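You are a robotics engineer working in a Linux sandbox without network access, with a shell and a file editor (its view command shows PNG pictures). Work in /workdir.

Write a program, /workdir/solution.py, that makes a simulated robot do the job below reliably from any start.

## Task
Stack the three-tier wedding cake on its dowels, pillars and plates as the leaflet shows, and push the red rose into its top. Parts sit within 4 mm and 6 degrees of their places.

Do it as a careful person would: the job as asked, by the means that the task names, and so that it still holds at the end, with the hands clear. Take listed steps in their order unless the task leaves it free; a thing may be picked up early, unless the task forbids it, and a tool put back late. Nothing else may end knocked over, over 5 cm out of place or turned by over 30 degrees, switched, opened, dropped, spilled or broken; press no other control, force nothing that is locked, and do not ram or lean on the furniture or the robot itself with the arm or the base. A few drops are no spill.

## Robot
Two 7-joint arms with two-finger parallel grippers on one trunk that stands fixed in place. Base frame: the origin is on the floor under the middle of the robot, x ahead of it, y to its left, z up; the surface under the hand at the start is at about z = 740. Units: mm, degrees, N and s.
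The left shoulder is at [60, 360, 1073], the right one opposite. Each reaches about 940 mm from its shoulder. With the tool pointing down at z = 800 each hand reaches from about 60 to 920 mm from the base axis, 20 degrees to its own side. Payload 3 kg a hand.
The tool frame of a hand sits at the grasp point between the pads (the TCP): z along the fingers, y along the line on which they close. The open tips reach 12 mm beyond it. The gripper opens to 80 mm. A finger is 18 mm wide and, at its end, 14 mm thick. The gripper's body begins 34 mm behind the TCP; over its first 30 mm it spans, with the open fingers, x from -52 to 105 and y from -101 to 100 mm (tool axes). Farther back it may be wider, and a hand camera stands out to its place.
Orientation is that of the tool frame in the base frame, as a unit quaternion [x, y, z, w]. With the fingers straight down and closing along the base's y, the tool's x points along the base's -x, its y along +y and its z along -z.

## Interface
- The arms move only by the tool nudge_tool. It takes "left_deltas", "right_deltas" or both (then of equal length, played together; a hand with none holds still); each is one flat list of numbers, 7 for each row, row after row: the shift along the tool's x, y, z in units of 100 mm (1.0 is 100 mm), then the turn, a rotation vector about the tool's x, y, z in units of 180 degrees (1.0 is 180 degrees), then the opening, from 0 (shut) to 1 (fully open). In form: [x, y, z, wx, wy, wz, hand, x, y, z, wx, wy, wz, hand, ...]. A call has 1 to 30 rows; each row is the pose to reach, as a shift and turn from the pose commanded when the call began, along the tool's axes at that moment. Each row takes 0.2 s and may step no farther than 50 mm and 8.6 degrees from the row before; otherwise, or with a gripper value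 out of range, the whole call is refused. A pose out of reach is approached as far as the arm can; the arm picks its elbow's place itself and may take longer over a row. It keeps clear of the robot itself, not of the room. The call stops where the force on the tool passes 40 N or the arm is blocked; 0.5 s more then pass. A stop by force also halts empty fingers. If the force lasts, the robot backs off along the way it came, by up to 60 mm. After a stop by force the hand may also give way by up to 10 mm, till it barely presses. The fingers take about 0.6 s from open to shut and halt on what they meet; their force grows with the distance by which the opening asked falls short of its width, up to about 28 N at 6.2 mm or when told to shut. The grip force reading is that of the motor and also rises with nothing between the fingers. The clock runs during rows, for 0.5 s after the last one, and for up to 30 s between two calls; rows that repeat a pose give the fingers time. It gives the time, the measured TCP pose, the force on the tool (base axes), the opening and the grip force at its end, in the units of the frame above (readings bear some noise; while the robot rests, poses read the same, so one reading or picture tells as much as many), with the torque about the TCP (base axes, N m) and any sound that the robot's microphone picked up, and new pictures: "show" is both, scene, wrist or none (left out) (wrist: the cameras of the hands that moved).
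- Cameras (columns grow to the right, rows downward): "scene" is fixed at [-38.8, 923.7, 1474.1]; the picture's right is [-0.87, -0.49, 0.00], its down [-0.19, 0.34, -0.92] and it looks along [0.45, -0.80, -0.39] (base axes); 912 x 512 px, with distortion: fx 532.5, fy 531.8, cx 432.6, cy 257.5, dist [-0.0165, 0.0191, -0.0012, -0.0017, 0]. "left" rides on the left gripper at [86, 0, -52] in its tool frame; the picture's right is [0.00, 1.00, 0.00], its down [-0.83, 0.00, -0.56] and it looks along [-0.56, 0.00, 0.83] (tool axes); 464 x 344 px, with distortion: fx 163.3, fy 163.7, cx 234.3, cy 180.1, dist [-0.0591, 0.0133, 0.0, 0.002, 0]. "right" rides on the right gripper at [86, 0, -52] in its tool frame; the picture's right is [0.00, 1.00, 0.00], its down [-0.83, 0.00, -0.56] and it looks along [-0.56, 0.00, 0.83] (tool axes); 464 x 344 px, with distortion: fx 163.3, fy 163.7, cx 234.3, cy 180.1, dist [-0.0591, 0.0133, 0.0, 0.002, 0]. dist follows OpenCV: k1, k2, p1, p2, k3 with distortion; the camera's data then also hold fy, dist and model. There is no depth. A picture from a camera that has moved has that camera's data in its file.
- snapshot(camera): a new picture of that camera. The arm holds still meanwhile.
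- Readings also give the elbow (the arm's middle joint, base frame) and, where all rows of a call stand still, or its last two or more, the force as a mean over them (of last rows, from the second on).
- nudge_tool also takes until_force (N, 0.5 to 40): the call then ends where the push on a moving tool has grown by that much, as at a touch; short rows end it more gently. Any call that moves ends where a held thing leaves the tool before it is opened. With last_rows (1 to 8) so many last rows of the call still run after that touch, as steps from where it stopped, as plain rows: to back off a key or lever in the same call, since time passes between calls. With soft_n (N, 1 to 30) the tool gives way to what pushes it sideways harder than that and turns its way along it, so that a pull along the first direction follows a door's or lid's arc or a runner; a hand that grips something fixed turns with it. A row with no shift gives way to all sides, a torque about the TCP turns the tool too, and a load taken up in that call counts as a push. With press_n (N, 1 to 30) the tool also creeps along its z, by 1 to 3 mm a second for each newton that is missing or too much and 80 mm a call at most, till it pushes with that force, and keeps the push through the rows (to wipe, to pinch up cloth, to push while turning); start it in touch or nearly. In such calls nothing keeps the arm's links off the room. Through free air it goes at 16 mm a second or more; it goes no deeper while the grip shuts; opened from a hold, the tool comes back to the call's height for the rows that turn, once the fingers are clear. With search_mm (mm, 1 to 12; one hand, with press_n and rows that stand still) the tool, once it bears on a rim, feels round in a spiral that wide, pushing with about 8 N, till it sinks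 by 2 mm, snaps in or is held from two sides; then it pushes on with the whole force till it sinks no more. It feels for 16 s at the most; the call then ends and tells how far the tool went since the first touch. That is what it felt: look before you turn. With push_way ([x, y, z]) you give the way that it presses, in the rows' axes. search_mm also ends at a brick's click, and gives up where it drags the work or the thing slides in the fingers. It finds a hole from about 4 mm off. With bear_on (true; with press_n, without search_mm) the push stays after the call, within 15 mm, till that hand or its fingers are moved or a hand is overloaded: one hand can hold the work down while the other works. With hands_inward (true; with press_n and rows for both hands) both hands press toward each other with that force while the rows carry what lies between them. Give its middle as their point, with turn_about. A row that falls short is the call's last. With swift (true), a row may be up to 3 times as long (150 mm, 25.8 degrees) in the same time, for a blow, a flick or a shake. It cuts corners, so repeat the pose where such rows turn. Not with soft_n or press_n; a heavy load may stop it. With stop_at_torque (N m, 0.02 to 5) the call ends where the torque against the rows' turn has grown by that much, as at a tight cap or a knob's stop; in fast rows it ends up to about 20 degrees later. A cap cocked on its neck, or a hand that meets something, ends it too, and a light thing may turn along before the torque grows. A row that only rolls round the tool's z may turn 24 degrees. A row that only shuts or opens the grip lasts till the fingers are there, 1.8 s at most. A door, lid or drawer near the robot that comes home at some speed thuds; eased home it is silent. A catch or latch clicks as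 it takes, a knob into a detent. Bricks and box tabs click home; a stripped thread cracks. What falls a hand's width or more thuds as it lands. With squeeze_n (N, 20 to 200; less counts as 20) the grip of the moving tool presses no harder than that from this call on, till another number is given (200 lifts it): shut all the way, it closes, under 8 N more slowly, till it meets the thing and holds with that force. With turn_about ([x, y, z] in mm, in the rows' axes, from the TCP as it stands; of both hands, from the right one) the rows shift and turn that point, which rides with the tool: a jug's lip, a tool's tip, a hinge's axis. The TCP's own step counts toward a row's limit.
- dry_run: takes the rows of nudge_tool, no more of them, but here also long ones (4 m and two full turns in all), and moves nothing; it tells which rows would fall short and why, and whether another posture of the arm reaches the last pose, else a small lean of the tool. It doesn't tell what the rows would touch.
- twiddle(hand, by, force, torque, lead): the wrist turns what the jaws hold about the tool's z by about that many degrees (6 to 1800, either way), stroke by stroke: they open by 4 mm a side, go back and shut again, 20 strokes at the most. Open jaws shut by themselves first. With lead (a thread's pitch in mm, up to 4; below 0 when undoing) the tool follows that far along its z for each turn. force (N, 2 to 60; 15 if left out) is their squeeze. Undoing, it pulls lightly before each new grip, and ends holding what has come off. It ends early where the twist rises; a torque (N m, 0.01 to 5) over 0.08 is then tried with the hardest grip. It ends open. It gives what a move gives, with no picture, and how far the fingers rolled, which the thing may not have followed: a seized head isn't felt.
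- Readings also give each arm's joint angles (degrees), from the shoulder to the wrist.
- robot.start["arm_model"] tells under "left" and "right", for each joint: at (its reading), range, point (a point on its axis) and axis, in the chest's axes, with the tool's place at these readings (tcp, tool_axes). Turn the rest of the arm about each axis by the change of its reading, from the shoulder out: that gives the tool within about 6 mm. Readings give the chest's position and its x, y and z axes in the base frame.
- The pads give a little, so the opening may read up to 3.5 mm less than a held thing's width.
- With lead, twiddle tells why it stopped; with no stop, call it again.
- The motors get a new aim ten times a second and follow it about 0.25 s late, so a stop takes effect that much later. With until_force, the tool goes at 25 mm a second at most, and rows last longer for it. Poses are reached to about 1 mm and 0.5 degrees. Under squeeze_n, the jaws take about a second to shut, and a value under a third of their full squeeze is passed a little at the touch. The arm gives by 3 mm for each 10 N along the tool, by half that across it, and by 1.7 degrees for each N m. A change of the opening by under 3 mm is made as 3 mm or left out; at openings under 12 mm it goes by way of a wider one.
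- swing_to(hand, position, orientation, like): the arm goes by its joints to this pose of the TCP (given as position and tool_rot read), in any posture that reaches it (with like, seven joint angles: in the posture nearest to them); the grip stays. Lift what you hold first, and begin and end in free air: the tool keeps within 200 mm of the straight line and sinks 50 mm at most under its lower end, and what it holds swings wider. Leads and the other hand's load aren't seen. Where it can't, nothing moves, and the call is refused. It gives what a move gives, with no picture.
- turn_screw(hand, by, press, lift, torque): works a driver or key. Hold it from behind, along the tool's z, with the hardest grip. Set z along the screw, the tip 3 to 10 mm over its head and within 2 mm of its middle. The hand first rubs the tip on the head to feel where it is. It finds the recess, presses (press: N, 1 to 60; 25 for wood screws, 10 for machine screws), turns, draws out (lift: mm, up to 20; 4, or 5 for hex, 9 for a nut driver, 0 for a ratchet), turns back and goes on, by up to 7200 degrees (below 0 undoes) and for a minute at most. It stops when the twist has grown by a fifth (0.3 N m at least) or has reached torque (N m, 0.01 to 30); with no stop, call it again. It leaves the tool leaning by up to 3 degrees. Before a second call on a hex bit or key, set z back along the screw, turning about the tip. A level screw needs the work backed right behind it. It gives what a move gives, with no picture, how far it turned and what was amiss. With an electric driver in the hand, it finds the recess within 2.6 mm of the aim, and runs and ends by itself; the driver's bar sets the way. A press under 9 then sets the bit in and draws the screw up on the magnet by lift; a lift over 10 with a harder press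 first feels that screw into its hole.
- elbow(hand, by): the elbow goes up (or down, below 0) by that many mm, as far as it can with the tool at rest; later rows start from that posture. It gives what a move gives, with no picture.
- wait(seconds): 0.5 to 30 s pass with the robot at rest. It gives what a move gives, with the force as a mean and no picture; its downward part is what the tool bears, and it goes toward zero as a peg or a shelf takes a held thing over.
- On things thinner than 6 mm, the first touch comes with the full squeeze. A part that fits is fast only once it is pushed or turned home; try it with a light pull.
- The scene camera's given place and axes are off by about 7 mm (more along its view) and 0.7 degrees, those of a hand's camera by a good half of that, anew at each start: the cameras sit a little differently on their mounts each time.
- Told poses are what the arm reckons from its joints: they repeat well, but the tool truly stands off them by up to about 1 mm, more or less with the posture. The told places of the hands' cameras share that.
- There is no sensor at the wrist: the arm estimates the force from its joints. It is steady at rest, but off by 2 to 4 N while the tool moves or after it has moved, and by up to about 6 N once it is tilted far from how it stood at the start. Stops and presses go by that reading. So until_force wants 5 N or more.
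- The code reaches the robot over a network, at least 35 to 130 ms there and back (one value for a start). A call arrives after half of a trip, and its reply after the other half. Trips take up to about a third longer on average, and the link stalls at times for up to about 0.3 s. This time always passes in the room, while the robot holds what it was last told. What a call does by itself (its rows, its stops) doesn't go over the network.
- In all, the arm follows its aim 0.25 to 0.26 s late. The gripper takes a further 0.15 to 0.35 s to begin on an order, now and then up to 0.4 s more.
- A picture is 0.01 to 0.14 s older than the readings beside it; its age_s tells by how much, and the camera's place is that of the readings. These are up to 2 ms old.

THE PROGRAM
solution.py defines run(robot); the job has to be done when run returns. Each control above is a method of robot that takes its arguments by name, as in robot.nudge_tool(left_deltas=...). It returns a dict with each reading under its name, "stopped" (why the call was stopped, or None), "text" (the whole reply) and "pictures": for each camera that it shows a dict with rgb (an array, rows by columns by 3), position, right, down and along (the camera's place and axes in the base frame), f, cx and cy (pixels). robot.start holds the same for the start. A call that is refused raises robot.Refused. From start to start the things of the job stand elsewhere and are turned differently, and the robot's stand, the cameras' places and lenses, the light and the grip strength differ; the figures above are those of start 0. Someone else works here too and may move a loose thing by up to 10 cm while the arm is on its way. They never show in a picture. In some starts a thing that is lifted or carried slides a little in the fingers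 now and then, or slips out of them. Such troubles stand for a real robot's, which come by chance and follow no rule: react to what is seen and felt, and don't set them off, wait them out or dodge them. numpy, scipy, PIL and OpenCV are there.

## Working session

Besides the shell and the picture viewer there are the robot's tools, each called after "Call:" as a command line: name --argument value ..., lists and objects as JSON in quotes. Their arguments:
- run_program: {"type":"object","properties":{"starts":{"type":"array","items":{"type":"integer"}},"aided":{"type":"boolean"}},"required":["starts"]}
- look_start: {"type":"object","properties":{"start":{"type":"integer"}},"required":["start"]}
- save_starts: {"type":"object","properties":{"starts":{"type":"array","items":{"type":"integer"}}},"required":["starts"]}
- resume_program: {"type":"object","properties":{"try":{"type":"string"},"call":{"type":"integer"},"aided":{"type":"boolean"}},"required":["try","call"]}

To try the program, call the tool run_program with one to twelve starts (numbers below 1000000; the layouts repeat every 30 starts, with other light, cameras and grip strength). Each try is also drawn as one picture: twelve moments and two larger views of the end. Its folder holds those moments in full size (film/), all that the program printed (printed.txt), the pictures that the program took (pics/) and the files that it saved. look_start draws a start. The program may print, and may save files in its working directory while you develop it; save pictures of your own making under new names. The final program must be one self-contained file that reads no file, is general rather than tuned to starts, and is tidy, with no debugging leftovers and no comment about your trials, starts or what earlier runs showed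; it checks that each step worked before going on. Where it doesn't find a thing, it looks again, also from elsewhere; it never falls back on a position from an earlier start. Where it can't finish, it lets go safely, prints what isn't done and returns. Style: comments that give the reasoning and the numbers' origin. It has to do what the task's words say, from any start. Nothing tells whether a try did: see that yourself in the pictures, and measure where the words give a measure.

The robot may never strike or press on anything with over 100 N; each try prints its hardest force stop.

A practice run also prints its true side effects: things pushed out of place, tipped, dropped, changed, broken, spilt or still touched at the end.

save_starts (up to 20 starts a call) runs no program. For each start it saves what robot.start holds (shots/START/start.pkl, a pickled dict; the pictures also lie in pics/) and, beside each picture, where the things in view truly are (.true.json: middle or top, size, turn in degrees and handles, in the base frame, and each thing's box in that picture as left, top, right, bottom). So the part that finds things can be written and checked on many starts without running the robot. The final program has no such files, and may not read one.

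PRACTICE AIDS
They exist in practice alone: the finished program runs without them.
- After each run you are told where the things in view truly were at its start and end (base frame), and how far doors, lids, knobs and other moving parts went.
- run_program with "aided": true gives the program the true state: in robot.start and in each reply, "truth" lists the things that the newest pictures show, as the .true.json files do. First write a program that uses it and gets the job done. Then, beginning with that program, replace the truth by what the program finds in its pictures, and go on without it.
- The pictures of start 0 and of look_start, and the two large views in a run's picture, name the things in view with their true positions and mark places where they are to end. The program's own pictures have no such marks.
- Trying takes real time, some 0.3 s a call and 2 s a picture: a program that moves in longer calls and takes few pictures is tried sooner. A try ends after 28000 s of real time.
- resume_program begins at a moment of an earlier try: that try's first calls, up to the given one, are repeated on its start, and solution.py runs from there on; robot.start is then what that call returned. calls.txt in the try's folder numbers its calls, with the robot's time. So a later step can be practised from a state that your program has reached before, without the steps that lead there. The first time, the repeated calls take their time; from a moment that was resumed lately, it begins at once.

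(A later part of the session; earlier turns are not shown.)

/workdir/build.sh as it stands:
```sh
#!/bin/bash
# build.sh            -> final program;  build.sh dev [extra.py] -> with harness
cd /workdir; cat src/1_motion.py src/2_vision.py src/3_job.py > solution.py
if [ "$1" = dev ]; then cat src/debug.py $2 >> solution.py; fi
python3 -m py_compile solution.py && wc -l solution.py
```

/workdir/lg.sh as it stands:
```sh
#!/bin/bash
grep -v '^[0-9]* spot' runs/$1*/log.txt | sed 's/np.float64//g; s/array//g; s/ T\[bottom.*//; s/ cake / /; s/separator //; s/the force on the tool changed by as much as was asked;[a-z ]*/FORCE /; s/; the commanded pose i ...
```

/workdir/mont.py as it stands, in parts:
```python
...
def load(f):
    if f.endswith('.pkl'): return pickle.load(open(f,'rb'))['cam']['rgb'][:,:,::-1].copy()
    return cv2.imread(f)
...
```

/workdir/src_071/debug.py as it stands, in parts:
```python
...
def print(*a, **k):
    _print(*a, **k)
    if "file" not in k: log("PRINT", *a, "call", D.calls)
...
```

Call:
run_program --starts '[124,125,126,127,128,129,130,131,132,133,134,135]'

```text
start 124: the program ran to its end; ended at 940 s after 658 calls; force stops 0; side effects: none; picture: runs/071_start124/film.png
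truly, at the start (base frame, mm): bottom cake tier middle [795.0, 50.0, 796.0], turned -90.0 degrees; long cake dowel middle [630.0, -115.0, 814.0], turned -90.0 degrees; long cake pillar middle [697.0, -115.0, 780.0], turned -90.0 degrees; long cake dowel middle [630.0, -163.0, 814.0], turned -90.0 degrees; long cake pillar middle [697.0, -177.0, 780.0], turned -90.0 degrees; long cake dowel middle [630.0, -211.0, 814.0], turned -90.0 degrees; long cake pillar middle [697.0, -239.0, 780.0], turned -90.0 degrees; long cake dowel middle [630.0, -259.0, 814.0], turned -90.0 degrees; long cake pillar middle [697.0, -301.0, 780.0], turned -90.0 degrees; large separator plate middle [830.0, -255.0, 765.0], turned -90.0 degrees; middle cake tier middle [700.0, 320.0, 808.0], turned -90.0 degrees; short cake dowel middle [780.0, -115.0, 797.0], turned -90.0 degrees; short cake pillar middle [630.0, 110.0, 772.0], turned -90.0 degrees; short cake dowel middle [830.0, -115.0, 797.0], turned -90.0 degrees; short cake pillar middle [630.0, 50.0, 772.0], turned -90.0 degrees; short cake dowel middle [880.0, -115.0, 797.0], turned -90.0 degrees
truly, at the end (base frame, mm): bottom cake tier middle [795.0, 50.0, 796.0], turned -90.0 degrees; long cake pillar middle [832.0, 13.0, 872.0], turned -90.0 degrees; long cake pillar middle [832.0, 86.0, 872.0], turned -74.0 degrees; long cake pillar middle [758.0, 13.0, 872.0], turned -68.0 degrees; long cake pillar middle [759.0, 87.0, 872.0], turned -85.0 degrees; large separator plate middle [795.0, 50.0, 906.0], turned -90.0 degrees; middle cake tier middle [795.0, 51.0, 943.0], turned -89.0 degrees; short cake pillar middle [830.0, 50.0, 1001.0], turned -89.0 degrees; short cake pillar middle [779.0, 20.0, 1001.0], turned -82.0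 degrees; short cake pillar middle [778.0, 79.0, 1001.0], turned -82.0 degrees; small separator plate middle [796.0, 50.0, 1028.0], turned -89.0 degrees; top cake tier middle [796.0, 50.0, 1056.0], turned -90.0 degrees; large red sugar rose middle [796.0, 51.0, 1087.0], turned -68.0 degrees
Done: survey of the table
Done: long dowels
Done: long pillars
Done: large plate
Done: middle tier
Done: short dowels
Done: short pillars
Done: small plate
Done: top tier
Done: rose

start 125: the program ran to its end; ended at 1027 s after 676 calls; force stops 0; side effects: none; picture: runs/071_start125/film.png
truly, at the start (base frame, mm): bottom cake tier middle [795.0, 50.0, 796.0], turned -90.0 degrees; long cake dowel middle [630.0, -115.0, 814.0], turned -90.0 degrees; long cake pillar middle [697.0, -115.0, 780.0], turned -90.0 degrees; long cake dowel middle [630.0, -163.0, 814.0], turned -90.0 degrees; long cake pillar middle [697.0, -177.0, 780.0], turned -90.0 degrees; long cake dowel middle [630.0, -211.0, 814.0], turned -90.0 degrees; long cake pillar middle [697.0, -239.0, 780.0], turned -90.0 degrees; long cake dowel middle [630.0, -259.0, 814.0], turned -90.0 degrees; long cake pillar middle [697.0, -301.0, 780.0], turned -90.0 degrees; large separator plate middle [830.0, -255.0, 765.0], turned -90.0 degrees; middle cake tier middle [700.0, 320.0, 808.0], turned -90.0 degrees; short cake dowel middle [780.0, -115.0, 797.0], turned -90.0 degrees; short cake pillar middle [630.0, 110.0, 772.0], turned -90.0 degrees; short cake dowel middle [830.0, -115.0, 797.0], turned -90.0 degrees; short cake pillar middle [630.0, 50.0, 772.0], turned -90.0 degrees; short cake dowel middle [880.0, -115.0, 797.0], turned -90.0 degrees
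truly, at the end (base frame, mm): bottom cake tier middle [795.0, 50.0, 796.0], turned -90.0 degrees; long cake pillar middle [832.0, 14.0, 872.0], turned -90.0 degrees; long cake pillar middle [832.0, 87.0, 872.0], turned -78.0 degrees; long cake pillar middle [759.0, 14.0, 872.0], turned -68.0 degrees; long cake pillar middle [759.0, 87.0, 872.0], turned -83.0 degrees; large separator plate middle [796.0, 50.0, 906.0], turned -90.0 degrees; middle cake tier middle [795.0, 51.0, 943.0], turned -90.0 degrees; short cake pillar middle [829.0, 50.0, 1001.0], turned -90.0 degrees; short cake pillar middle [778.0, 21.0, 1001.0], turned -82.0 degrees; short cake pillar middle [778.0, 80.0, 1001.0], turned -83.0 degrees; small separator plate middle [795.0, 50.0, 1028.0], turned -90.0 degrees; top cake tier middle [795.0, 50.0, 1056.0], turned -90.0 degrees; large red sugar rose middle [795.0, 50.0, 1087.0], turned -68.0 degrees
Done: survey of the table
Done: long dowels
Setback: stopped in row 4 (left hand): the held thing left the tool; the commanded pose is now the measured one
Done: long pillars
Done: large plate
Done: middle tier
Done: short dowels
Done: short pillars
Done: small plate
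Done: top tier
Done: rose

start 126: the program ran to its end; ended at 1016 s after 678 calls; force stops 0; side effects: none; picture: runs/071_start126/film.png
truly, at the start (base frame, mm): bottom cake tier middle [795.0, 50.0, 796.0], turned -90.0 degrees; long cake dowel middle [630.0, -115.0, 814.0], turned -90.0 degrees; long cake pillar middle [697.0, -115.0, 780.0], turned -90.0 degrees; long cake dowel middle [630.0, -163.0, 814.0], turned -90.0 degrees; long cake pillar middle [697.0, -177.0, 780.0], turned -90.0 degrees; long cake dowel middle [630.0, -211.0, 814.0], turned -90.0 degrees; long cake pillar middle [697.0, -239.0, 780.0], turned -90.0 degrees; long cake dowel middle [630.0, -259.0, 814.0], turned -90.0 degrees; long cake pillar middle [697.0, -301.0, 780.0], turned -90.0 degrees; large separator plate middle [830.0, -255.0, 765.0], turned -90.0 degrees; middle cake tier middle [700.0, 320.0, 808.0], turned -90.0 degrees; short cake dowel middle [780.0, -115.0, 797.0], turned -90.0 degrees; short cake pillar middle [630.0, 110.0, 772.0], turned -90.0 degrees; short cake dowel middle [830.0, -115.0, 797.0], turned -90.0 degrees; short cake pillar middle [630.0, 50.0, 772.0], turned -90.0 degrees; short cake dowel middle [880.0, -115.0, 797.0], turned -90.0 degrees
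truly, at the end (base frame, mm): bottom cake tier middle [795.0, 50.0, 796.0], turned -90.0 degrees; long cake pillar middle [831.0, 13.0, 872.0], turned -89.0 degrees; long cake pillar middle [832.0, 87.0, 872.0], turned -76.0 degrees; long cake pillar middle [758.0, 13.0, 872.0], turned -66.0 degrees; long cake pillar middle [758.0, 87.0, 872.0], turned -82.0 degrees; large separator plate middle [795.0, 51.0, 906.0], turned -90.0 degrees; middle cake tier middle [795.0, 50.0, 943.0], turned -90.0 degrees; short cake pillar middle [828.0, 49.0, 1001.0], turned -90.0 degrees; short cake pillar middle [777.0, 21.0, 1001.0], turned -82.0 degrees; short cake pillar middle [778.0, 79.0, 1001.0], turned -82.0 degrees; small separator plate middle [795.0, 50.0, 1028.0], turned -90.0 degrees; top cake tier middle [794.0, 50.0, 1056.0], turned -90.0 degrees; large red sugar rose middle [794.0, 50.0, 1087.0], turned -68.0 degrees
Done: survey of the table
Done: long dowels
Done: long pillars
Done: large plate
Done: middle tier
Done: short dowels
Done: short pillars
Setback: the small plate is no longer where it was
Done: small plate
Done: top tier
Done: rose

start 127: the program ran to its end; ended at 947 s after 658 calls; force stops 0; side effects: none; picture: runs/071_start127/film.png
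truly, at the start (base frame, mm): bottom cake tier middle [795.0, 50.0, 796.0], turned -90.0 degrees; long cake dowel middle [630.0, -115.0, 814.0], turned -90.0 degrees; long cake pillar middle [697.0, -115.0, 780.0], turned -90.0 degrees; long cake dowel middle [630.0, -163.0, 814.0], turned -90.0 degrees; long cake pillar middle [697.0, -177.0, 780.0], turned -90.0 degrees; long cake dowel middle [630.0, -211.0, 814.0], turned -90.0 degrees; long cake pillar middle [697.0, -239.0, 780.0], turned -90.0 degrees; long cake dowel middle [630.0, -259.0, 814.0], turned -90.0 degrees; long cake pillar middle [697.0, -301.0, 780.0], turned -90.0 degrees; large separator plate middle [830.0, -255.0, 765.0], turned -90.0 degrees; middle cake tier middle [700.0, 320.0, 808.0], turned -90.0 degrees; short cake dowel middle [780.0, -115.0, 797.0], turned -90.0 degrees; short cake pillar middle [630.0, 110.0, 772.0], turned -90.0 degrees; short cake dowel middle [830.0, -115.0, 797.0], turned -90.0 degrees; short cake pillar middle [630.0, 50.0, 772.0], turned -90.0 degrees; short cake dowel middle [880.0, -115.0, 797.0], turned -90.0 degrees
truly, at the end (base frame, mm): bottom cake tier middle [795.0, 50.0, 796.0], turned -90.0 degrees; long cake pillar middle [833.0, 14.0, 872.0], turned -90.0 degrees; long cake pillar middle [832.0, 87.0, 872.0], turned -75.0 degrees; long cake pillar middle [759.0, 13.0, 872.0], turned -66.0 degrees; long cake pillar middle [759.0, 86.0, 872.0], turned -79.0 degrees; large separator plate middle [796.0, 50.0, 906.0], turned -89.0 degrees; middle cake tier middle [796.0, 51.0, 943.0], turned -88.0 degrees; short cake pillar middle [829.0, 51.0, 1001.0], turned -90.0 degrees; short cake pillar middle [779.0, 20.0, 1001.0], turned -82.0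 degrees; short cake pillar middle [777.0, 79.0, 1001.0], turned -82.0 degrees; small separator plate middle [796.0, 50.0, 1028.0], turned -88.0 degrees; top cake tier middle [795.0, 49.0, 1056.0], turned -90.0 degrees; large red sugar rose middle [796.0, 49.0, 1087.0], turned -69.0 degrees
Done: survey of the table
Done: long dowels
Done: long pillars
Done: large plate
Done: middle tier
Done: short dowels
Done: short pillars
Done: small plate
Done: top tier
Done: rose

start 128: the program ran to its end; ended at 948 s after 659 calls; force stops 0; side effects: none; picture: runs/071_start128/film.png
truly, at the start (base frame, mm): bottom cake tier middle [795.0, 50.0, 796.0], turned -90.0 degrees; long cake dowel middle [630.0, -115.0, 814.0], turned -90.0 degrees; long cake pillar middle [697.0, -115.0, 780.0], turned -90.0 degrees; long cake dowel middle [630.0, -163.0, 814.0], turned -90.0 degrees; long cake pillar middle [697.0, -177.0, 780.0], turned -90.0 degrees; long cake dowel middle [630.0, -211.0, 814.0], turned -90.0 degrees; long cake pillar middle [697.0, -239.0, 780.0], turned -90.0 degrees; long cake dowel middle [630.0, -259.0, 814.0], turned -90.0 degrees; long cake pillar middle [697.0, -301.0, 780.0], turned -90.0 degrees; large separator plate middle [830.0, -255.0, 765.0], turned -90.0 degrees; middle cake tier middle [700.0, 320.0, 808.0], turned -90.0 degrees; short cake dowel middle [780.0, -115.0, 797.0], turned -90.0 degrees; short cake pillar middle [630.0, 110.0, 772.0], turned -90.0 degrees; short cake dowel middle [830.0, -115.0, 797.0], turned -90.0 degrees; short cake pillar middle [630.0, 50.0, 772.0], turned -90.0 degrees; short cake pillar middle [630.0, -10.0, 772.0], turned -90.0 degrees
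truly, at the end (base frame, mm): bottom cake tier middle [795.0, 50.0, 796.0], turned -90.0 degrees; long cake pillar middle [832.0, 14.0, 872.0], turned -90.0 degrees; long cake pillar middle [832.0, 87.0, 872.0], turned -75.0 degrees; long cake pillar middle [758.0, 14.0, 872.0], turned -68.0 degrees; long cake pillar middle [759.0, 88.0, 872.0], turned -91.0 degrees; large separator plate middle [795.0, 50.0, 906.0], turned -90.0 degrees; middle cake tier middle [795.0, 51.0, 943.0], turned -89.0 degrees; short cake pillar middle [828.0, 51.0, 1001.0], turned -90.0 degrees; short cake pillar middle [777.0, 21.0, 1001.0], turned -81.0 degrees; short cake pillar middle [777.0, 80.0, 1001.0], turned -82.0 degrees; small separator plate middle [794.0, 50.0, 1028.0], turned -89.0 degrees; top cake tier middle [794.0, 50.0, 1056.0], turned -90.0 degrees; large red sugar rose middle [794.0, 51.0, 1087.0], turned -68.0 degrees
Done: survey of the table
Done: long dowels
Done: long pillars
Done: large plate
Done: middle tier
Done: short dowels
Done: short pillars
Done: small plate
Done: top tier
Done: rose

start 129: the program ran to its end; ended at 941 s after 660 calls; force stops 0; side effects: none; picture: runs/071_start129/film.png
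truly, at the start (base frame, mm): bottom cake tier middle [795.0, 50.0, 796.0], turned -90.0 degrees; long cake dowel middle [630.0, -115.0, 814.0], turned -90.0 degrees; long cake pillar middle [697.0, -115.0, 780.0], turned -90.0 degrees; long cake dowel middle [630.0, -163.0, 814.0], turned -90.0 degrees; long cake pillar middle [697.0, -177.0, 780.0], turned -90.0 degrees; long cake dowel middle [630.0, -211.0, 814.0], turned -90.0 degrees; long cake pillar middle [697.0, -239.0, 780.0], turned -90.0 degrees; long cake dowel middle [630.0, -259.0, 814.0], turned -90.0 degrees; long cake pillar middle [697.0, -301.0, 780.0], turned -90.0 degrees; large separator plate middle [830.0, -255.0, 765.0], turned -90.0 degrees; middle cake tier middle [700.0, 320.0, 808.0], turned -90.0 degrees; short cake dowel middle [780.0, -115.0, 797.0], turned -90.0 degrees; short cake pillar middle [630.0, 110.0, 772.0], turned -90.0 degrees; short cake dowel middle [830.0, -115.0, 797.0], turned -90.0 degrees; short cake pillar middle [630.0, 50.0, 772.0], turned -90.0 degrees; short cake dowel middle [880.0, -115.0, 797.0], turned -90.0 degrees
truly, at the end (base frame, mm): bottom cake tier middle [795.0, 49.0, 796.0], turned -90.0 degrees; long cake pillar middle [832.0, 13.0, 872.0], turned -92.0 degrees; long cake pillar middle [833.0, 87.0, 872.0], turned -77.0 degrees; long cake pillar middle [759.0, 13.0, 872.0], turned -70.0 degrees; long cake pillar middle [759.0, 87.0, 872.0], turned -75.0 degrees; large separator plate middle [796.0, 50.0, 906.0], turned -90.0 degrees; middle cake tier middle [796.0, 50.0, 943.0], turned -90.0 degrees; short cake pillar middle [830.0, 49.0, 1001.0], turned -89.0 degrees; short cake pillar middle [779.0, 20.0, 1001.0], turned -82.0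 degrees; short cake pillar middle [779.0, 79.0, 1001.0], turned -82.0 degrees; small separator plate middle [796.0, 50.0, 1028.0], turned -91.0 degrees; top cake tier middle [796.0, 49.0, 1056.0], turned -91.0 degrees; large red sugar rose middle [796.0, 50.0, 1087.0], turned -69.0 degrees
Done: survey of the table
Done: long dowels
Done: long pillars
Done: large plate
Done: middle tier
Done: short dowels
Done: short pillars
Done: small plate
Done: top tier
Done: rose

start 130: the program ran to its end; ended at 936 s after 657 calls; force stops 0; side effects: none; picture: runs/071_start130/film.png
truly, at the start (base frame, mm): bottom cake tier middle [795.0, 50.0, 796.0], turned -90.0 degrees; long cake dowel middle [630.0, -115.0, 814.0], turned -90.0 degrees; long cake pillar middle [697.0, -115.0, 780.0], turned -90.0 degrees; long cake dowel middle [630.0, -163.0, 814.0], turned -90.0 degrees; long cake pillar middle [697.0, -177.0, 780.0], turned -90.0 degrees; long cake dowel middle [630.0, -211.0, 814.0], turned -90.0 degrees; long cake pillar middle [697.0, -239.0, 780.0], turned -90.0 degrees; long cake dowel middle [630.0, -259.0, 814.0], turned -90.0 degrees; long cake pillar middle [697.0, -301.0, 780.0], turned -90.0 degrees; large separator plate middle [830.0, -255.0, 765.0], turned -90.0 degrees; middle cake tier middle [700.0, 320.0, 808.0], turned -90.0 degrees; short cake dowel middle [780.0, -115.0, 797.0], turned -90.0 degrees; short cake pillar middle [630.0, 110.0, 772.0], turned -90.0 degrees; short cake dowel middle [830.0, -115.0, 797.0], turned -90.0 degrees; short cake pillar middle [630.0, 50.0, 772.0], turned -90.0 degrees; short cake dowel middle [880.0, -115.0, 797.0], turned -90.0 degrees
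truly, at the end (base frame, mm): bottom cake tier middle [795.0, 50.0, 796.0], turned -90.0 degrees; long cake pillar middle [831.0, 14.0, 872.0], turned -91.0 degrees; long cake pillar middle [832.0, 87.0, 872.0], turned -75.0 degrees; long cake pillar middle [758.0, 14.0, 872.0], turned -68.0 degrees; long cake pillar middle [759.0, 88.0, 872.0], turned -83.0 degrees; large separator plate middle [796.0, 51.0, 906.0], turned -91.0 degrees; middle cake tier middle [795.0, 51.0, 943.0], turned -90.0 degrees; short cake pillar middle [830.0, 50.0, 1001.0], turned -90.0 degrees; short cake pillar middle [778.0, 21.0, 1001.0], turned -81.0 degrees; short cake pillar middle [779.0, 80.0, 1001.0], turned -82.0 degrees; small separator plate middle [796.0, 50.0, 1028.0], turned -90.0 degrees; top cake tier middle [796.0, 50.0, 1056.0], turned -91.0 degrees; large red sugar rose middle [797.0, 50.0, 1087.0], turned -67.0 degrees
Done: survey of the table
Done: long dowels
Done: long pillars
Done: large plate
Done: middle tier
Done: short dowels
Done: short pillars
Done: small plate
Done: top tier
Done: rose

start 131: the program ran to its end; ended at 1016 s after 699 calls; force stops 0; side effects: none; picture: runs/071_start131/film.png
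truly, at the start (base frame, mm): bottom cake tier middle [795.0, 50.0, 796.0], turned -90.0 degrees; long cake dowel middle [630.0, -115.0, 814.0], turned -90.0 degrees; long cake pillar middle [697.0, -115.0, 780.0], turned -90.0 degrees; long cake dowel middle [630.0, -163.0, 814.0], turned -90.0 degrees; long cake pillar middle [697.0, -177.0, 780.0], turned -90.0 degrees; long cake dowel middle [630.0, -211.0, 814.0], turned -90.0 degrees; long cake pillar middle [697.0, -239.0, 780.0], turned -90.0 degrees; long cake dowel middle [630.0, -259.0, 814.0], turned -90.0 degrees; long cake pillar middle [697.0, -301.0, 780.0], turned -90.0 degrees; large separator plate middle [830.0, -255.0, 765.0], turned -90.0 degrees; middle cake tier middle [700.0, 320.0, 808.0], turned -90.0 degrees; short cake dowel middle [780.0, -115.0, 797.0], turned -90.0 degrees; short cake pillar middle [630.0, 110.0, 772.0], turned -90.0 degrees; short cake dowel middle [830.0, -115.0, 797.0], turned -90.0 degrees; short cake pillar middle [630.0, 50.0, 772.0], turned -90.0 degrees; short cake dowel middle [880.0, -115.0, 797.0], turned -90.0 degrees
truly, at the end (base frame, mm): bottom cake tier middle [795.0, 50.0, 796.0], turned -90.0 degrees; long cake pillar middle [832.0, 13.0, 872.0], turned -91.0 degrees; long cake pillar middle [832.0, 88.0, 872.0], turned -75.0 degrees; long cake pillar middle [758.0, 14.0, 872.0], turned -68.0 degrees; long cake pillar middle [759.0, 88.0, 872.0], turned -95.0 degrees; large separator plate middle [796.0, 51.0, 906.0], turned -91.0 degrees; middle cake tier middle [796.0, 51.0, 943.0], turned -91.0 degrees; short cake pillar middle [830.0, 51.0, 1001.0], turned -90.0 degrees; short cake pillar middle [779.0, 22.0, 1001.0], turned -82.0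 degrees; short cake pillar middle [780.0, 80.0, 1001.0], turned -82.0 degrees; small separator plate middle [797.0, 51.0, 1028.0], turned -90.0 degrees; top cake tier middle [798.0, 51.0, 1056.0], turned -90.0 degrees; large red sugar rose middle [797.0, 51.0, 1087.0], turned -71.0 degrees
Done: survey of the table
Done: long dowels
Done: long pillars
Done: large plate
Done: middle tier
Done: short dowels
Setback: the short pillar is no longer where it was
Setback: the short pillar is no longer where it was
Done: short pillars
Setback: the small plate is no longer where it was
Done: small plate
Done: top tier
Done: rose

start 132: the program ran to its end; ended at 977 s after 661 calls; force stops 0; side effects: none; picture: runs/071_start132/film.png
truly, at the start (base frame, mm): bottom cake tier middle [795.0, 50.0, 796.0], turned -90.0 degrees; long cake dowel middle [630.0, -115.0, 814.0], turned -90.0 degrees; long cake pillar middle [697.0, -115.0, 780.0], turned -90.0 degrees; long cake dowel middle [630.0, -163.0, 814.0], turned -90.0 degrees; long cake pillar middle [697.0, -177.0, 780.0], turned -90.0 degrees; long cake dowel middle [630.0, -211.0, 814.0], turned -90.0 degrees; long cake pillar middle [697.0, -239.0, 780.0], turned -90.0 degrees; long cake dowel middle [630.0, -259.0, 814.0], turned -90.0 degrees; long cake pillar middle [697.0, -301.0, 780.0], turned -90.0 degrees; large separator plate middle [830.0, -255.0, 765.0], turned -90.0 degrees; middle cake tier middle [700.0, 320.0, 808.0], turned -90.0 degrees; short cake dowel middle [780.0, -115.0, 797.0], turned -90.0 degrees; short cake pillar middle [630.0, 110.0, 772.0], turned -90.0 degrees; short cake dowel middle [830.0, -115.0, 797.0], turned -90.0 degrees; short cake pillar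 middle [630.0, 50.0, 772.0], turned -90.0 degrees; short cake dowel middle [880.0, -115.0, 797.0], turned -90.0 degrees
truly, at the end (base frame, mm): bottom cake tier middle [795.0, 50.0, 796.0], turned -90.0 degrees; long cake pillar middle [831.0, 13.0, 872.0], turned -90.0 degrees; long cake pillar middle [832.0, 87.0, 872.0], turned -76.0 degrees; long cake pillar middle [758.0, 13.0, 872.0], turned -68.0 degrees; long cake pillar middle [759.0, 87.0, 872.0], turned -89.0 degrees; large separator plate middle [795.0, 50.0, 906.0], turned -90.0 degrees; middle cake tier middle [795.0, 51.0, 943.0], turned -90.0 degrees; short cake pillar middle [829.0, 50.0, 1001.0], turned -90.0 degrees; short cake pillar middle [778.0, 21.0, 1001.0], turned -82.0 degrees; short cake pillar middle [778.0, 80.0, 1001.0], turned -81.0 degrees; small separator plate middle [795.0, 51.0, 1028.0], turned -90.0 degrees; top cake tier middle [796.0, 50.0, 1056.0], turned -89.0 degrees; large red sugar rose middle [796.0, 50.0, 1087.0], turned -71.0 degrees
Done: survey of the table
Done: long dowels
Done: long pillars
Done: large plate
Done: middle tier
Done: short dowels
Done: short pillars
Done: small plate
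Done: top tier
Done: rose

start 133: the program ran to its end; ended at 935 s after 657 calls; force stops 0; side effects: none; picture: runs/071_start133/film.png
truly, at the start (base frame, mm): bottom cake tier middle [795.0, 50.0, 796.0], turned -90.0 degrees; long cake dowel middle [630.0, -115.0, 814.0], turned -90.0 degrees; long cake pillar middle [697.0, -115.0, 780.0], turned -90.0 degrees; long cake dowel middle [630.0, -163.0, 814.0], turned -90.0 degrees; long cake pillar middle [697.0, -177.0, 780.0], turned -90.0 degrees; long cake dowel middle [630.0, -211.0, 814.0], turned -90.0 degrees; long cake pillar middle [697.0, -239.0, 780.0], turned -90.0 degrees; long cake dowel middle [630.0, -259.0, 814.0], turned -90.0 degrees; long cake pillar middle [697.0, -301.0, 780.0], turned -90.0 degrees; large separator plate middle [830.0, -255.0, 765.0], turned -90.0 degrees; middle cake tier middle [700.0, 320.0, 808.0], turned -90.0 degrees; short cake dowel middle [780.0, -115.0, 797.0], turned -90.0 degrees; short cake pillar middle [630.0, 110.0, 772.0], turned -90.0 degrees; short cake dowel middle [830.0, -115.0, 797.0], turned -90.0 degrees; short cake pillar middle [630.0, 50.0, 772.0], turned -90.0 degrees; short cake dowel middle [880.0, -115.0, 797.0], turned -90.0 degrees
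truly, at the end (base frame, mm): bottom cake tier middle [795.0, 50.0, 796.0], turned -90.0 degrees; long cake pillar middle [832.0, 13.0, 872.0], turned -90.0 degrees; long cake pillar middle [832.0, 87.0, 872.0], turned -75.0 degrees; long cake pillar middle [758.0, 13.0, 872.0], turned -68.0 degrees; long cake pillar middle [758.0, 87.0, 872.0], turned -90.0 degrees; large separator plate middle [795.0, 50.0, 906.0], turned -91.0 degrees; middle cake tier middle [795.0, 50.0, 943.0], turned -90.0 degrees; short cake pillar middle [829.0, 49.0, 1001.0], turned -90.0 degrees; short cake pillar middle [778.0, 20.0, 1001.0], turned -81.0 degrees; short cake pillar middle [778.0, 79.0, 1001.0], turned -82.0 degrees; small separator plate middle [795.0, 49.0, 1028.0], turned -90.0 degrees; top cake tier middle [796.0, 49.0, 1056.0], turned -90.0 degrees; large red sugar rose middle [796.0, 48.0, 1087.0], turned -68.0 degrees
Done: survey of the table
Done: long dowels
Done: long pillars
Done: large plate
Done: middle tier
Done: short dowels
Done: short pillars
Done: small plate
Done: top tier
Done: rose

start 134: the program ran to its end; ended at 955 s after 688 calls; force stops 0; side effects: none; picture: runs/071_start134/film.png
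truly, at the start (base frame, mm): bottom cake tier middle [795.0, 50.0, 796.0], turned -90.0 degrees; long cake dowel middle [630.0, -115.0, 814.0], turned -90.0 degrees; long cake pillar middle [697.0, -115.0, 780.0], turned -90.0 degrees; long cake dowel middle [630.0, -163.0, 814.0], turned -90.0 degrees; long cake pillar middle [697.0, -177.0, 780.0], turned -90.0 degrees; long cake dowel middle [630.0, -211.0, 814.0], turned -90.0 degrees; long cake pillar middle [697.0, -239.0, 780.0], turned -90.0 degrees; long cake dowel middle [630.0, -259.0, 814.0], turned -90.0 degrees; long cake pillar middle [697.0, -301.0, 780.0], turned -90.0 degrees; large separator plate middle [830.0, -255.0, 765.0], turned -90.0 degrees; middle cake tier middle [700.0, 320.0, 808.0], turned -90.0 degrees; short cake dowel middle [780.0, -115.0, 797.0], turned -90.0 degrees; short cake pillar middle [630.0, 110.0, 772.0], turned -90.0 degrees; short cake dowel middle [830.0, -115.0, 797.0], turned -90.0 degrees; short cake pillar middle [630.0, 50.0, 772.0], turned -90.0 degrees; short cake dowel middle [880.0, -115.0, 797.0], turned -90.0 degrees
truly, at the end (base frame, mm): bottom cake tier middle [795.0, 49.0, 796.0], turned -90.0 degrees; long cake pillar middle [832.0, 13.0, 872.0], turned -90.0 degrees; long cake pillar middle [832.0, 87.0, 872.0], turned -74.0 degrees; long cake pillar middle [758.0, 13.0, 872.0], turned -68.0 degrees; long cake pillar middle [758.0, 86.0, 872.0], turned -91.0 degrees; large separator plate middle [795.0, 49.0, 906.0], turned -90.0 degrees; middle cake tier middle [795.0, 50.0, 943.0], turned -89.0 degrees; short cake pillar middle [829.0, 49.0, 1001.0], turned -90.0 degrees; short cake pillar middle [778.0, 19.0, 1001.0], turned -79.0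 degrees; short cake pillar middle [777.0, 78.0, 1001.0], turned -82.0 degrees; small separator plate middle [795.0, 48.0, 1028.0], turned -89.0 degrees; top cake tier middle [795.0, 48.0, 1056.0], turned -90.0 degrees; large red sugar rose middle [795.0, 48.0, 1087.0], turned -72.0 degrees
Done: survey of the table
Done: long dowels
Done: long pillars
Done: large plate
Done: middle tier
Done: short dowels
Setback: stopped in row 4 (left hand): the held thing left the tool; the commanded pose is now the measured one
Done: short pillars
Done: small plate
Setback: the top tier is no longer where it was
Done: top tier
Done: rose

start 135: the program ran to its end; ended at 944 s after 674 calls; force stops 0; side effects: none; picture: runs/071_start135/film.png
truly, at the start (base frame, mm): bottom cake tier middle [795.0, 50.0, 796.0], turned -90.0 degrees; long cake dowel middle [630.0, -115.0, 814.0], turned -90.0 degrees; long cake pillar middle [697.0, -115.0, 780.0], turned -90.0 degrees; long cake dowel middle [630.0, -163.0, 814.0], turned -90.0 degrees; long cake pillar middle [697.0, -177.0, 780.0], turned -90.0 degrees; long cake dowel middle [630.0, -211.0, 814.0], turned -90.0 degrees; long cake pillar middle [697.0, -239.0, 780.0], turned -90.0 degrees; long cake dowel middle [630.0, -259.0, 814.0], turned -90.0 degrees; long cake pillar middle [697.0, -301.0, 780.0], turned -90.0 degrees; large separator plate middle [830.0, -255.0, 765.0], turned -90.0 degrees; middle cake tier middle [700.0, 320.0, 808.0], turned -90.0 degrees; short cake dowel middle [780.0, -115.0, 797.0], turned -90.0 degrees; short cake pillar middle [630.0, 110.0, 772.0], turned -90.0 degrees; short cake dowel middle [830.0, -115.0, 797.0], turned -90.0 degrees; short cake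 pillar middle [630.0, 50.0, 772.0], turned -90.0 degrees; short cake dowel middle [880.0, -115.0, 797.0], turned -90.0 degrees
truly, at the end (base frame, mm): bottom cake tier middle [795.0, 50.0, 796.0], turned -90.0 degrees; long cake pillar middle [831.0, 13.0, 872.0], turned -90.0 degrees; long cake pillar middle [832.0, 87.0, 872.0], turned -75.0 degrees; long cake pillar middle [758.0, 13.0, 872.0], turned -68.0 degrees; long cake pillar middle [758.0, 87.0, 872.0], turned -83.0 degrees; large separator plate middle [795.0, 50.0, 906.0], turned -90.0 degrees; middle cake tier middle [795.0, 50.0, 943.0], turned -90.0 degrees; short cake pillar middle [829.0, 49.0, 1001.0], turned -90.0 degrees; short cake pillar middle [777.0, 21.0, 1001.0], turned -82.0 degrees; short cake pillar middle [778.0, 80.0, 1001.0], turned -82.0 degrees; small separator plate middle [795.0, 50.0, 1028.0], turned -91.0 degrees; top cake tier middle [795.0, 50.0, 1056.0], turned -89.0 degrees; large red sugar rose middle [795.0, 49.0, 1087.0], turned -69.0 degrees
Done: survey of the table
Done: long dowels
Done: long pillars
Done: large plate
Done: middle tier
Done: short dowels
Done: short pillars
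Done: small plate
Done: top tier
Done: rose
```

View /workdir/runs/071_start131/film.png

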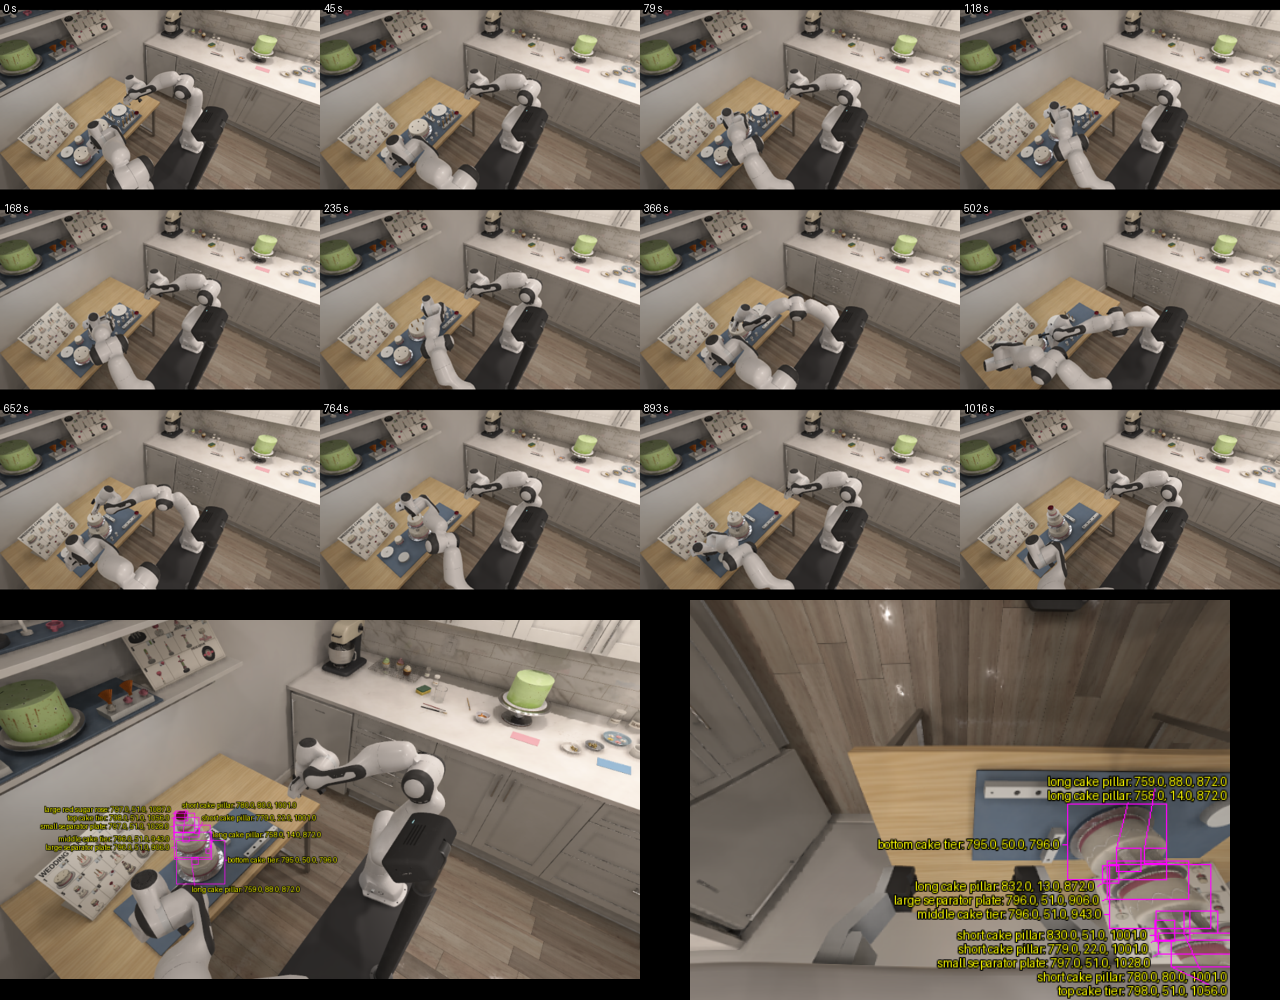

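```bash
cd /workdir; ./build.sh dev
```

```text
1438 solution.py
```

Call:
run_program --starts '[131]' --aided true

```text
start 131: the program ran to its end; ended at 979 s after 668 calls; force stops 0; side effects: none; picture: runs/072_start131/film.png
truly, at the start (base frame, mm): bottom cake tier middle [795.0, 50.0, 796.0], turned -90.0 degrees; long cake dowel middle [630.0, -115.0, 814.0], turned -90.0 degrees; long cake pillar middle [697.0, -115.0, 780.0], turned -90.0 degrees; long cake dowel middle [630.0, -163.0, 814.0], turned -90.0 degrees; long cake pillar middle [697.0, -177.0, 780.0], turned -90.0 degrees; long cake dowel middle [630.0, -211.0, 814.0], turned -90.0 degrees; long cake pillar middle [697.0, -239.0, 780.0], turned -90.0 degrees; long cake dowel middle [630.0, -259.0, 814.0], turned -90.0 degrees; long cake pillar middle [697.0, -301.0, 780.0], turned -90.0 degrees; large separator plate middle [830.0, -255.0, 765.0], turned -90.0 degrees; middle cake tier middle [700.0, 320.0, 808.0], turned -90.0 degrees; short cake dowel middle [780.0, -115.0, 797.0], turned -90.0 degrees; short cake pillar middle [630.0, 110.0, 772.0], turned -90.0 degrees; short cake dowel middle [830.0, -115.0, 797.0], turned -90.0 degrees; short cake pillar middle [630.0, 50.0, 772.0], turned -90.0 degrees; short cake dowel middle [880.0, -115.0, 797.0], turned -90.0 degrees
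truly, at the end (base frame, mm): bottom cake tier middle [795.0, 50.0, 796.0], turned -90.0 degrees; long cake pillar middle [832.0, 14.0, 872.0], turned -92.0 degrees; long cake pillar middle [832.0, 88.0, 872.0], turned -75.0 degrees; long cake pillar middle [759.0, 14.0, 872.0], turned -68.0 degrees; long cake pillar middle [758.0, 88.0, 872.0], turned -90.0 degrees; large separator plate middle [796.0, 51.0, 906.0], turned -90.0 degrees; middle cake tier middle [795.0, 51.0, 943.0], turned -91.0 degrees; short cake pillar middle [829.0, 50.0, 1001.0], turned -90.0 degrees; short cake pillar middle [778.0, 21.0, 1001.0], turned -81.0 degrees; short cake pillar middle [778.0, 80.0, 1001.0], turned -81.0 degrees; small separator plate middle [795.0, 51.0, 1028.0], turned -91.0 degrees; top cake tier middle [796.0, 51.0, 1056.0], turned -89.0 degrees; large red sugar rose middle [795.0, 51.0, 1087.0], turned -68.0 degrees
Done: survey of the table
Done: long dowels
Done: long pillars
Setback: the large plate is no longer where it was
Done: large plate
Done: middle tier
Done: short dowels
Done: short pillars
Done: small plate
Done: top tier
Done: rose
```

```bash
cd /workdir && ./build.sh; ./lg.sh 072 | head -4;  ./lg.sh 072 | sed -n '/Done: middle/,$p' | grep -v 'picked\|carried' | cut -c1-165
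```

```text
1296 solution.py
16 calib left True [-2.8 -1.2  2.4 -0.   0.4  0.1] [(([794.1,  49.5, 840.6]), (135.0)), (([699.1, 319.2, 843.4]), (120.0))]
34 calib right True [-0.4 -0.2 -1.7 -0.3 -0.2  0. ] [(([794.8,  49.2, 842.4]), (134.9)), (([700.6, 319.5, 844.2]), (119.9))]
34 PRINT Done: survey of the table call 21
34 plan long dowel [ 630. -114.  875.] left lean 30 yaws -38 -22 call 21
558 PRINT Done: middle tier call 373
558 plan short dowel [ 780. -114.  841.] right lean 35 yaws 22 30 call 373
562   v61 inspect [ 779.1 -115.3  841. ] d [-0.9 -1.3  0. ] fit 0.99 T[short dowel [ 780. -115.] y-90 t0 z[754. 840.]]
565   v62 pick [ 778.4 -115.7  841. ] d [-0.7 -0.3  0. ] fit 0.98 T[short dowel [ 780. -115.] y-90 t0 z[754. 840.]]
574     held short dowel off [ 1.3  1.1 -0.2] tilt 0
574   v63 grip 9.0 fit 0.96
574   v63 measure_tier [794.9  51.5 979.7] d [ 1.5 -0.4 -0.5] fit 0.91 T[middle tier [794.  51.] y-91 t0 z[907. 979.]]
603   v64 shows [795.3  50.6 980.1] d [ 0.5 -0.9  0. ] fit 0.99 T[middle tier [795.  51.] y-91 t0 z[907. 979.]]
603   v64 measure_tier [795.6  51.  980.3] d [ 0.7 -0.5  0.1] fit 1.00 T[middle tier [795.  51.] y-91 t0 z[907. 979.]]
603 plan short dowel [ 828. -114.  841.] right lean 35 yaws 38 30 call 405
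607   v65 inspect [ 829.6 -115.3  841. ] d [ 1.6 -1.3  0. ] fit 0.96 T[short dowel [ 830. -115.] y-90 t0 z[754. 840.]]
609   v66 pick [ 828.6 -116.   841. ] d [-1.  -0.7  0. ] fit 0.95 T[short dowel [ 830. -115.] y-90 t0 z[754. 840.]]
619     held short dowel off [-0.6  0.  -0.2] tilt 1
619   v67 grip 9.0 fit 0.95
619   v67 measure_tier [795.8  50.8 979.9] d [ 0.2 -0.1 -0.2] fit 0.98 T[middle tier [795.  51.] y-91 t0 z[907. 979.]]
648   v68 shows [795.1  50.5 980.1] d [-0.7 -0.4  0. ] fit 0.99 T[middle tier [795.  51.] y-91 t0 z[907. 979.]]
648   v68 measure_tier [795.8  50.7 979.8] d [ 0.  -0.1 -0.4] fit 0.99 T[middle tier [795.  51.] y-91 t0 z[907. 979.]]
648 plan short dowel [ 876. -114.  841.] right lean 35 yaws 30 30 call 437
651   v69 inspect [ 879.9 -115.2  841. ] d [ 3.9 -1.2  0. ] fit 0.96 T[short dowel [ 880. -115.] y-90 t0 z[754. 840.]]
654   v70 pick [ 879.1 -116.   841. ] d [-0.7 -0.8  0. ] fit 0.97 T[short dowel [ 880. -115.] y-90 t0 z[754. 840.]]
664     held short dowel off [ 0.1  0.5 -2.2] tilt 0
664   v71 grip 9.0 fit 0.97
664   v71 measure_tier [795.8  51.3 979.7] d [-0.   0.6 -0.5] fit 0.87 T[middle tier [795.  51.] y-91 t0 z[907. 979.]]
692   v72 shows [795.1  50.7 980.1] d [-0.6 -0.6  0. ] fit 1.00 T[middle tier [795.  51.] y-91 t0 z[907. 979.]]
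692   v72 measure_tier [795.7  51.  979.7] d [-0.  -0.4 -0.5] fit 0.85 T[middle tier [795.  51.] y-91 t0 z[907. 979.]]
692 PRINT Done: short dowels call 469
692 plan short pillar [630. 108. 796.] left lean 30 yaws -22 -22 call 469
702   v74 inspect [628.5 110.3 796. ] d [-1.5  2.3  0. ] fit 0.88 T[short pillar [630. 110.] y-90 t0 z[750. 795.]]
704   v75 pick [624.6 111.3 796. ] d [-3.9  1.   0. ] fit 0.79 T[short pillar [630. 110.] y-90 t0 z[750. 795.]]
715     held short pillar off [ 2.1  0.3 -0.5] tilt 0
715   v76 grip 12.0 fit 0.81
715   v76 measure_tier [794.9  50.2 979.2] d [-0.9 -0.8 -1. ] fit 0.99 T[middle tier [795.  51.] y-91 t0 z[907. 979.]]
744   v77 shows [791.4  50.8 980.1] d [-3.5  0.6  0. ] fit 1.00 T[middle tier [795.  51.] y-91 t0 z[907. 979.]]
744   v77 measure_tier [794.7  50.2 979.2] d [-0.2  0.  -1. ] fit 0.98 T[middle tier [795.  51.] y-91 t0 z[907. 979.]]
744 plan short pillar [630.  48. 796.] left lean 30 yaws -30 -22 call 505
750   v79 inspect [628.   49.9 796. ] d [-2.   1.9  0. ] fit 0.87 T[short pillar [630.  50.] y-90 t0 z[750. 795.]]
752   v80 pick [624.7  52.  796. ] d [-3.3  2.1  0. ] fit 0.69 T[short pillar [630.  50.] y-90 t0 z[750. 795.]]
762     held short pillar off [ 1.6  0.5 -0.4] tilt 0
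762   v81 grip 12.0 fit 0.80
762   v81 measure_tier [794.1  50.2 979.2] d [-0.5  0.  -1. ] fit 0.96 T[middle tier [795.  51.] y-91 t0 z[907. 979.]]
791   v82 shows [792.   50.7 980.1] d [-2.1  0.5  0. ] fit 1.00 T[middle tier [795.  51.] y-91 t0 z[907. 979.]]
791   v82 measure_tier [793.4  50.  979.2] d [-0.7 -0.1 -1. ] fit 0.99 T[middle tier [795.  51.] y-91 t0 z[907. 979.]]
791 plan short pillar [630.  -9. 796.] left lean 30 yaws -30 -22 call 540
797   v84 inspect [627.5 -10.2 796. ] d [-2.5 -1.2  0. ] fit 0.86 T[short pillar [630. -10.] y-90 t0 z[750. 795.]]
799   v85 pick [624.4  -7.8 796. ] d [-3.1  2.3  0. ] fit 0.76 T[short pillar [630. -10.] y-90 t0 z[750. 795.]]
809   v86 grip 12.0 fit 0.83
809   v86 measure_tier [793.9  50.4 979.2] d [ 0.5  0.4 -1. ] fit 0.65 T[middle tier [795.  51.] y-91 t0 z[907. 979.]]
838   v87 shows [791.   50.2 980.1] d [-2.9 -0.1  0. ] fit 1.00 T[middle tier [795.  51.] y-91 t0 z[907. 979.]]
838   v87 measure_tier [792.3  50.1 979.2] d [-1.5 -0.3 -1. ] fit 0.97 T[middle tier [795.  51.] y-91 t0 z[907. 979.]]
838 PRINT Done: short pillars call 575
838 plan small plate [858. 372. 781.] left lean 30 yaws -22 -22 call 575
844   v89 inspect [858.1 374.3 781. ] d [0.1 2.3 0. ] fit 0.77 T[small plate [860. 375.] y-90 t0 z[750. 780.]]
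846   v90 pick [857.5 374.8 781. ] d [-0.6  0.5  0. ] fit 0.41 T[small plate [860. 375.] y-90 t0 z[750. 780.]]
861   v91 pegs 0.0 fit 0.70 
881   v92 shows [ 792.4   50.  1044.1] d [-0.5  0.4  0. ] fit 0.73 T[short pillar [778.  21.] y-81 t0 z[ 979. 1024.]]
881 PRINT Done: small plate call 605
881 plan top tier [864.  240.  806.5] left lean 25 yaws -8 -8 call 605
890   v94 inspect [863.1 239.8 806.5] d [-0.9 -0.2  0. ] fit 0.87 
892   v95 pick [858.6 239.7 806.5] d [-4.5 -0.2  0. ] fit 0.51 
907   v96 grip 17.0 fit 0.28
910   stop ['lower'] row 11 (left hand): FORCE [-0.8, -2.3, -1.0] [-0.6, -0.5, 1.3]
914   v97 shows [ 791.3   49.1 1085.6] d [-1.6 -0.5  0. ] fit 1.00 
914 PRINT Done: top tier call 627
914 plan rose [ 630. -315.  814.] right lean 35 yaws 8 30 call 627
924   v99 inspect [ 631.1 -312.9  814. ] d [1.1 2.1 0. ] fit 1.00 
926   v100 pick [ 630.4 -313.2  814. ] d [-0.7 -0.4  0. ] fit 0.81 
940   v101 grip 11.0 fit 0.58
942   v103 sight_stem [ 794.5   49.8 1085.6] d [ 1.5  0.2 -0. ] fit 0.58 
942   v103 sight_stem [ 792.6   47.4 1176.7] d [-0.1 -2.6  0. ] fit 0.88 
942   rose entry [ 794.6   52.5 1085.6]
967   stop ['lower'] row 4 (right hand): FORCE [-0.8, 0.0, -0.1] [1.5, -0.2, -1.0]
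972   v104 shows [ 793.    50.  1118.6] d [-1.5  0.1  0. ] fit 0.98 
972 PRINT Done: rose call 666
979 end cpu 32 calls 668 pics 104
```

```bash
cd /workdir && cmp solution.py final_071.py && echo "solution.py == final_071.py"; ls runs/071_start131/pics | grep png | tail -42 | tr '\n' ' '; echo; python3 - <<'E'
import glob,json
for f in sorted(glob.glob('/workdir/runs/071_start131/pics/*.json'))[-42:]:
    c=json.load(open(f)); print(f.split('/')[-1][:-5],[round(x) for x in c['position']],end='; ')
E
```

```text
solution.py == final_071.py
534_left.png 536_left.png 538_left.png 540_left.png 543_left.png 550_left.png 572_left.png 578_left.png 580_left.png 582_left.png 584_left.png 586_left.png 589_left.png 595_left.png 616_left.png 618_left.png 620_left.png 623_left.png 629_left.png 652_left.png 654_left.png 656_left.png 658_left.png 660_left.png 662_left.png 664_left.png 666_left.png 669_left.png 677_right.png 694_left.png 697_left.png 699_left.png 702_left.png 712_left.png 716_left.png 719_right.png 721_right.png 723_right.png 729_right.png 731_left.png 732_right.png 754_right.png 
534_left [540, 149, 963]; 536_left [601, 265, 964]; 538_left [599, 240, 920]; 540_left [535, 148, 858]; 543_left [536, 149, 817]; 550_left [738, 89, 1077]; 572_left [736, 87, 1083]; 578_left [736, 87, 1084]; 580_left [769, 156, 1084]; 582_left [710, 15, 1084]; 584_left [511, -9, 918]; 586_left [544, 97, 858]; 589_left [541, 99, 818]; 595_left [686, 60, 1077]; 616_left [685, 58, 1084]; 618_left [512, -67, 919]; 620_left [544, 40, 858]; 623_left [540, 39, 818]; 629_left [686, 117, 1076]; 652_left [685, 118, 1085]; 654_left [746, 301, 926]; 656_left [764, 410, 865]; 658_left [774, 240, 989]; 660_left [762, 370, 950]; 662_left [769, 501, 949]; 664_left [746, 304, 927]; 666_left [764, 413, 866];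 669_left [764, 410, 804]; 677_right [582, -163, 1048]; 694_left [701, 89, 1124]; 697_left [788, 362, 1000]; 699_left [765, 263, 910]; 702_left [765, 265, 838]; 712_left [697, 76, 1130]; 716_left [697, 75, 1165]; 719_right [567, -431, 935]; 721_right [530, -326, 874]; 723_right [531, -327, 827]; 729_right [706, -1, 1159]; 731_left [581, 262, 1106]; 732_right [706, -1, 1159]; 754_right [709, 1, 1170]; 
```

```bash
cd /workdir && ls runs/071_start131/pics | grep png | tail -52 | head -11 | tr '\n' ' '; python3 - <<'E'
import cv2,numpy as np,glob
F=sorted(glob.glob('/workdir/runs/071_start131/pics/*.png'))
N=[f for f in F if 505<=int(f.split('/')[-1][:3])<=543]+[f for f in F if int(f.split('/')[-1][:3]) in (572,578,656,666)]
N=N[-16:]
ims=[]
for f in N:
    a=cv2.imread(f)[::-1,::-1].copy(); cv2.putText(a,f.split('/')[-1][:-4],(5,20),0,.7,(0,255,255),2); ims.append(a)
while len(ims)%4: ims.append(ims[0]*0)
cv2.imwrite('/workdir/mh.png',np.vstack([np.hstack(ims[i:i+4]) for i in range(0,len(ims),4)]))
E
```

```text
511_left.png 513_left.png 516_left.png 519_left.png 521_left.png 523_left.png 525_left.png 527_left.png 529_left.png 532_left.png 534_left.png 
```

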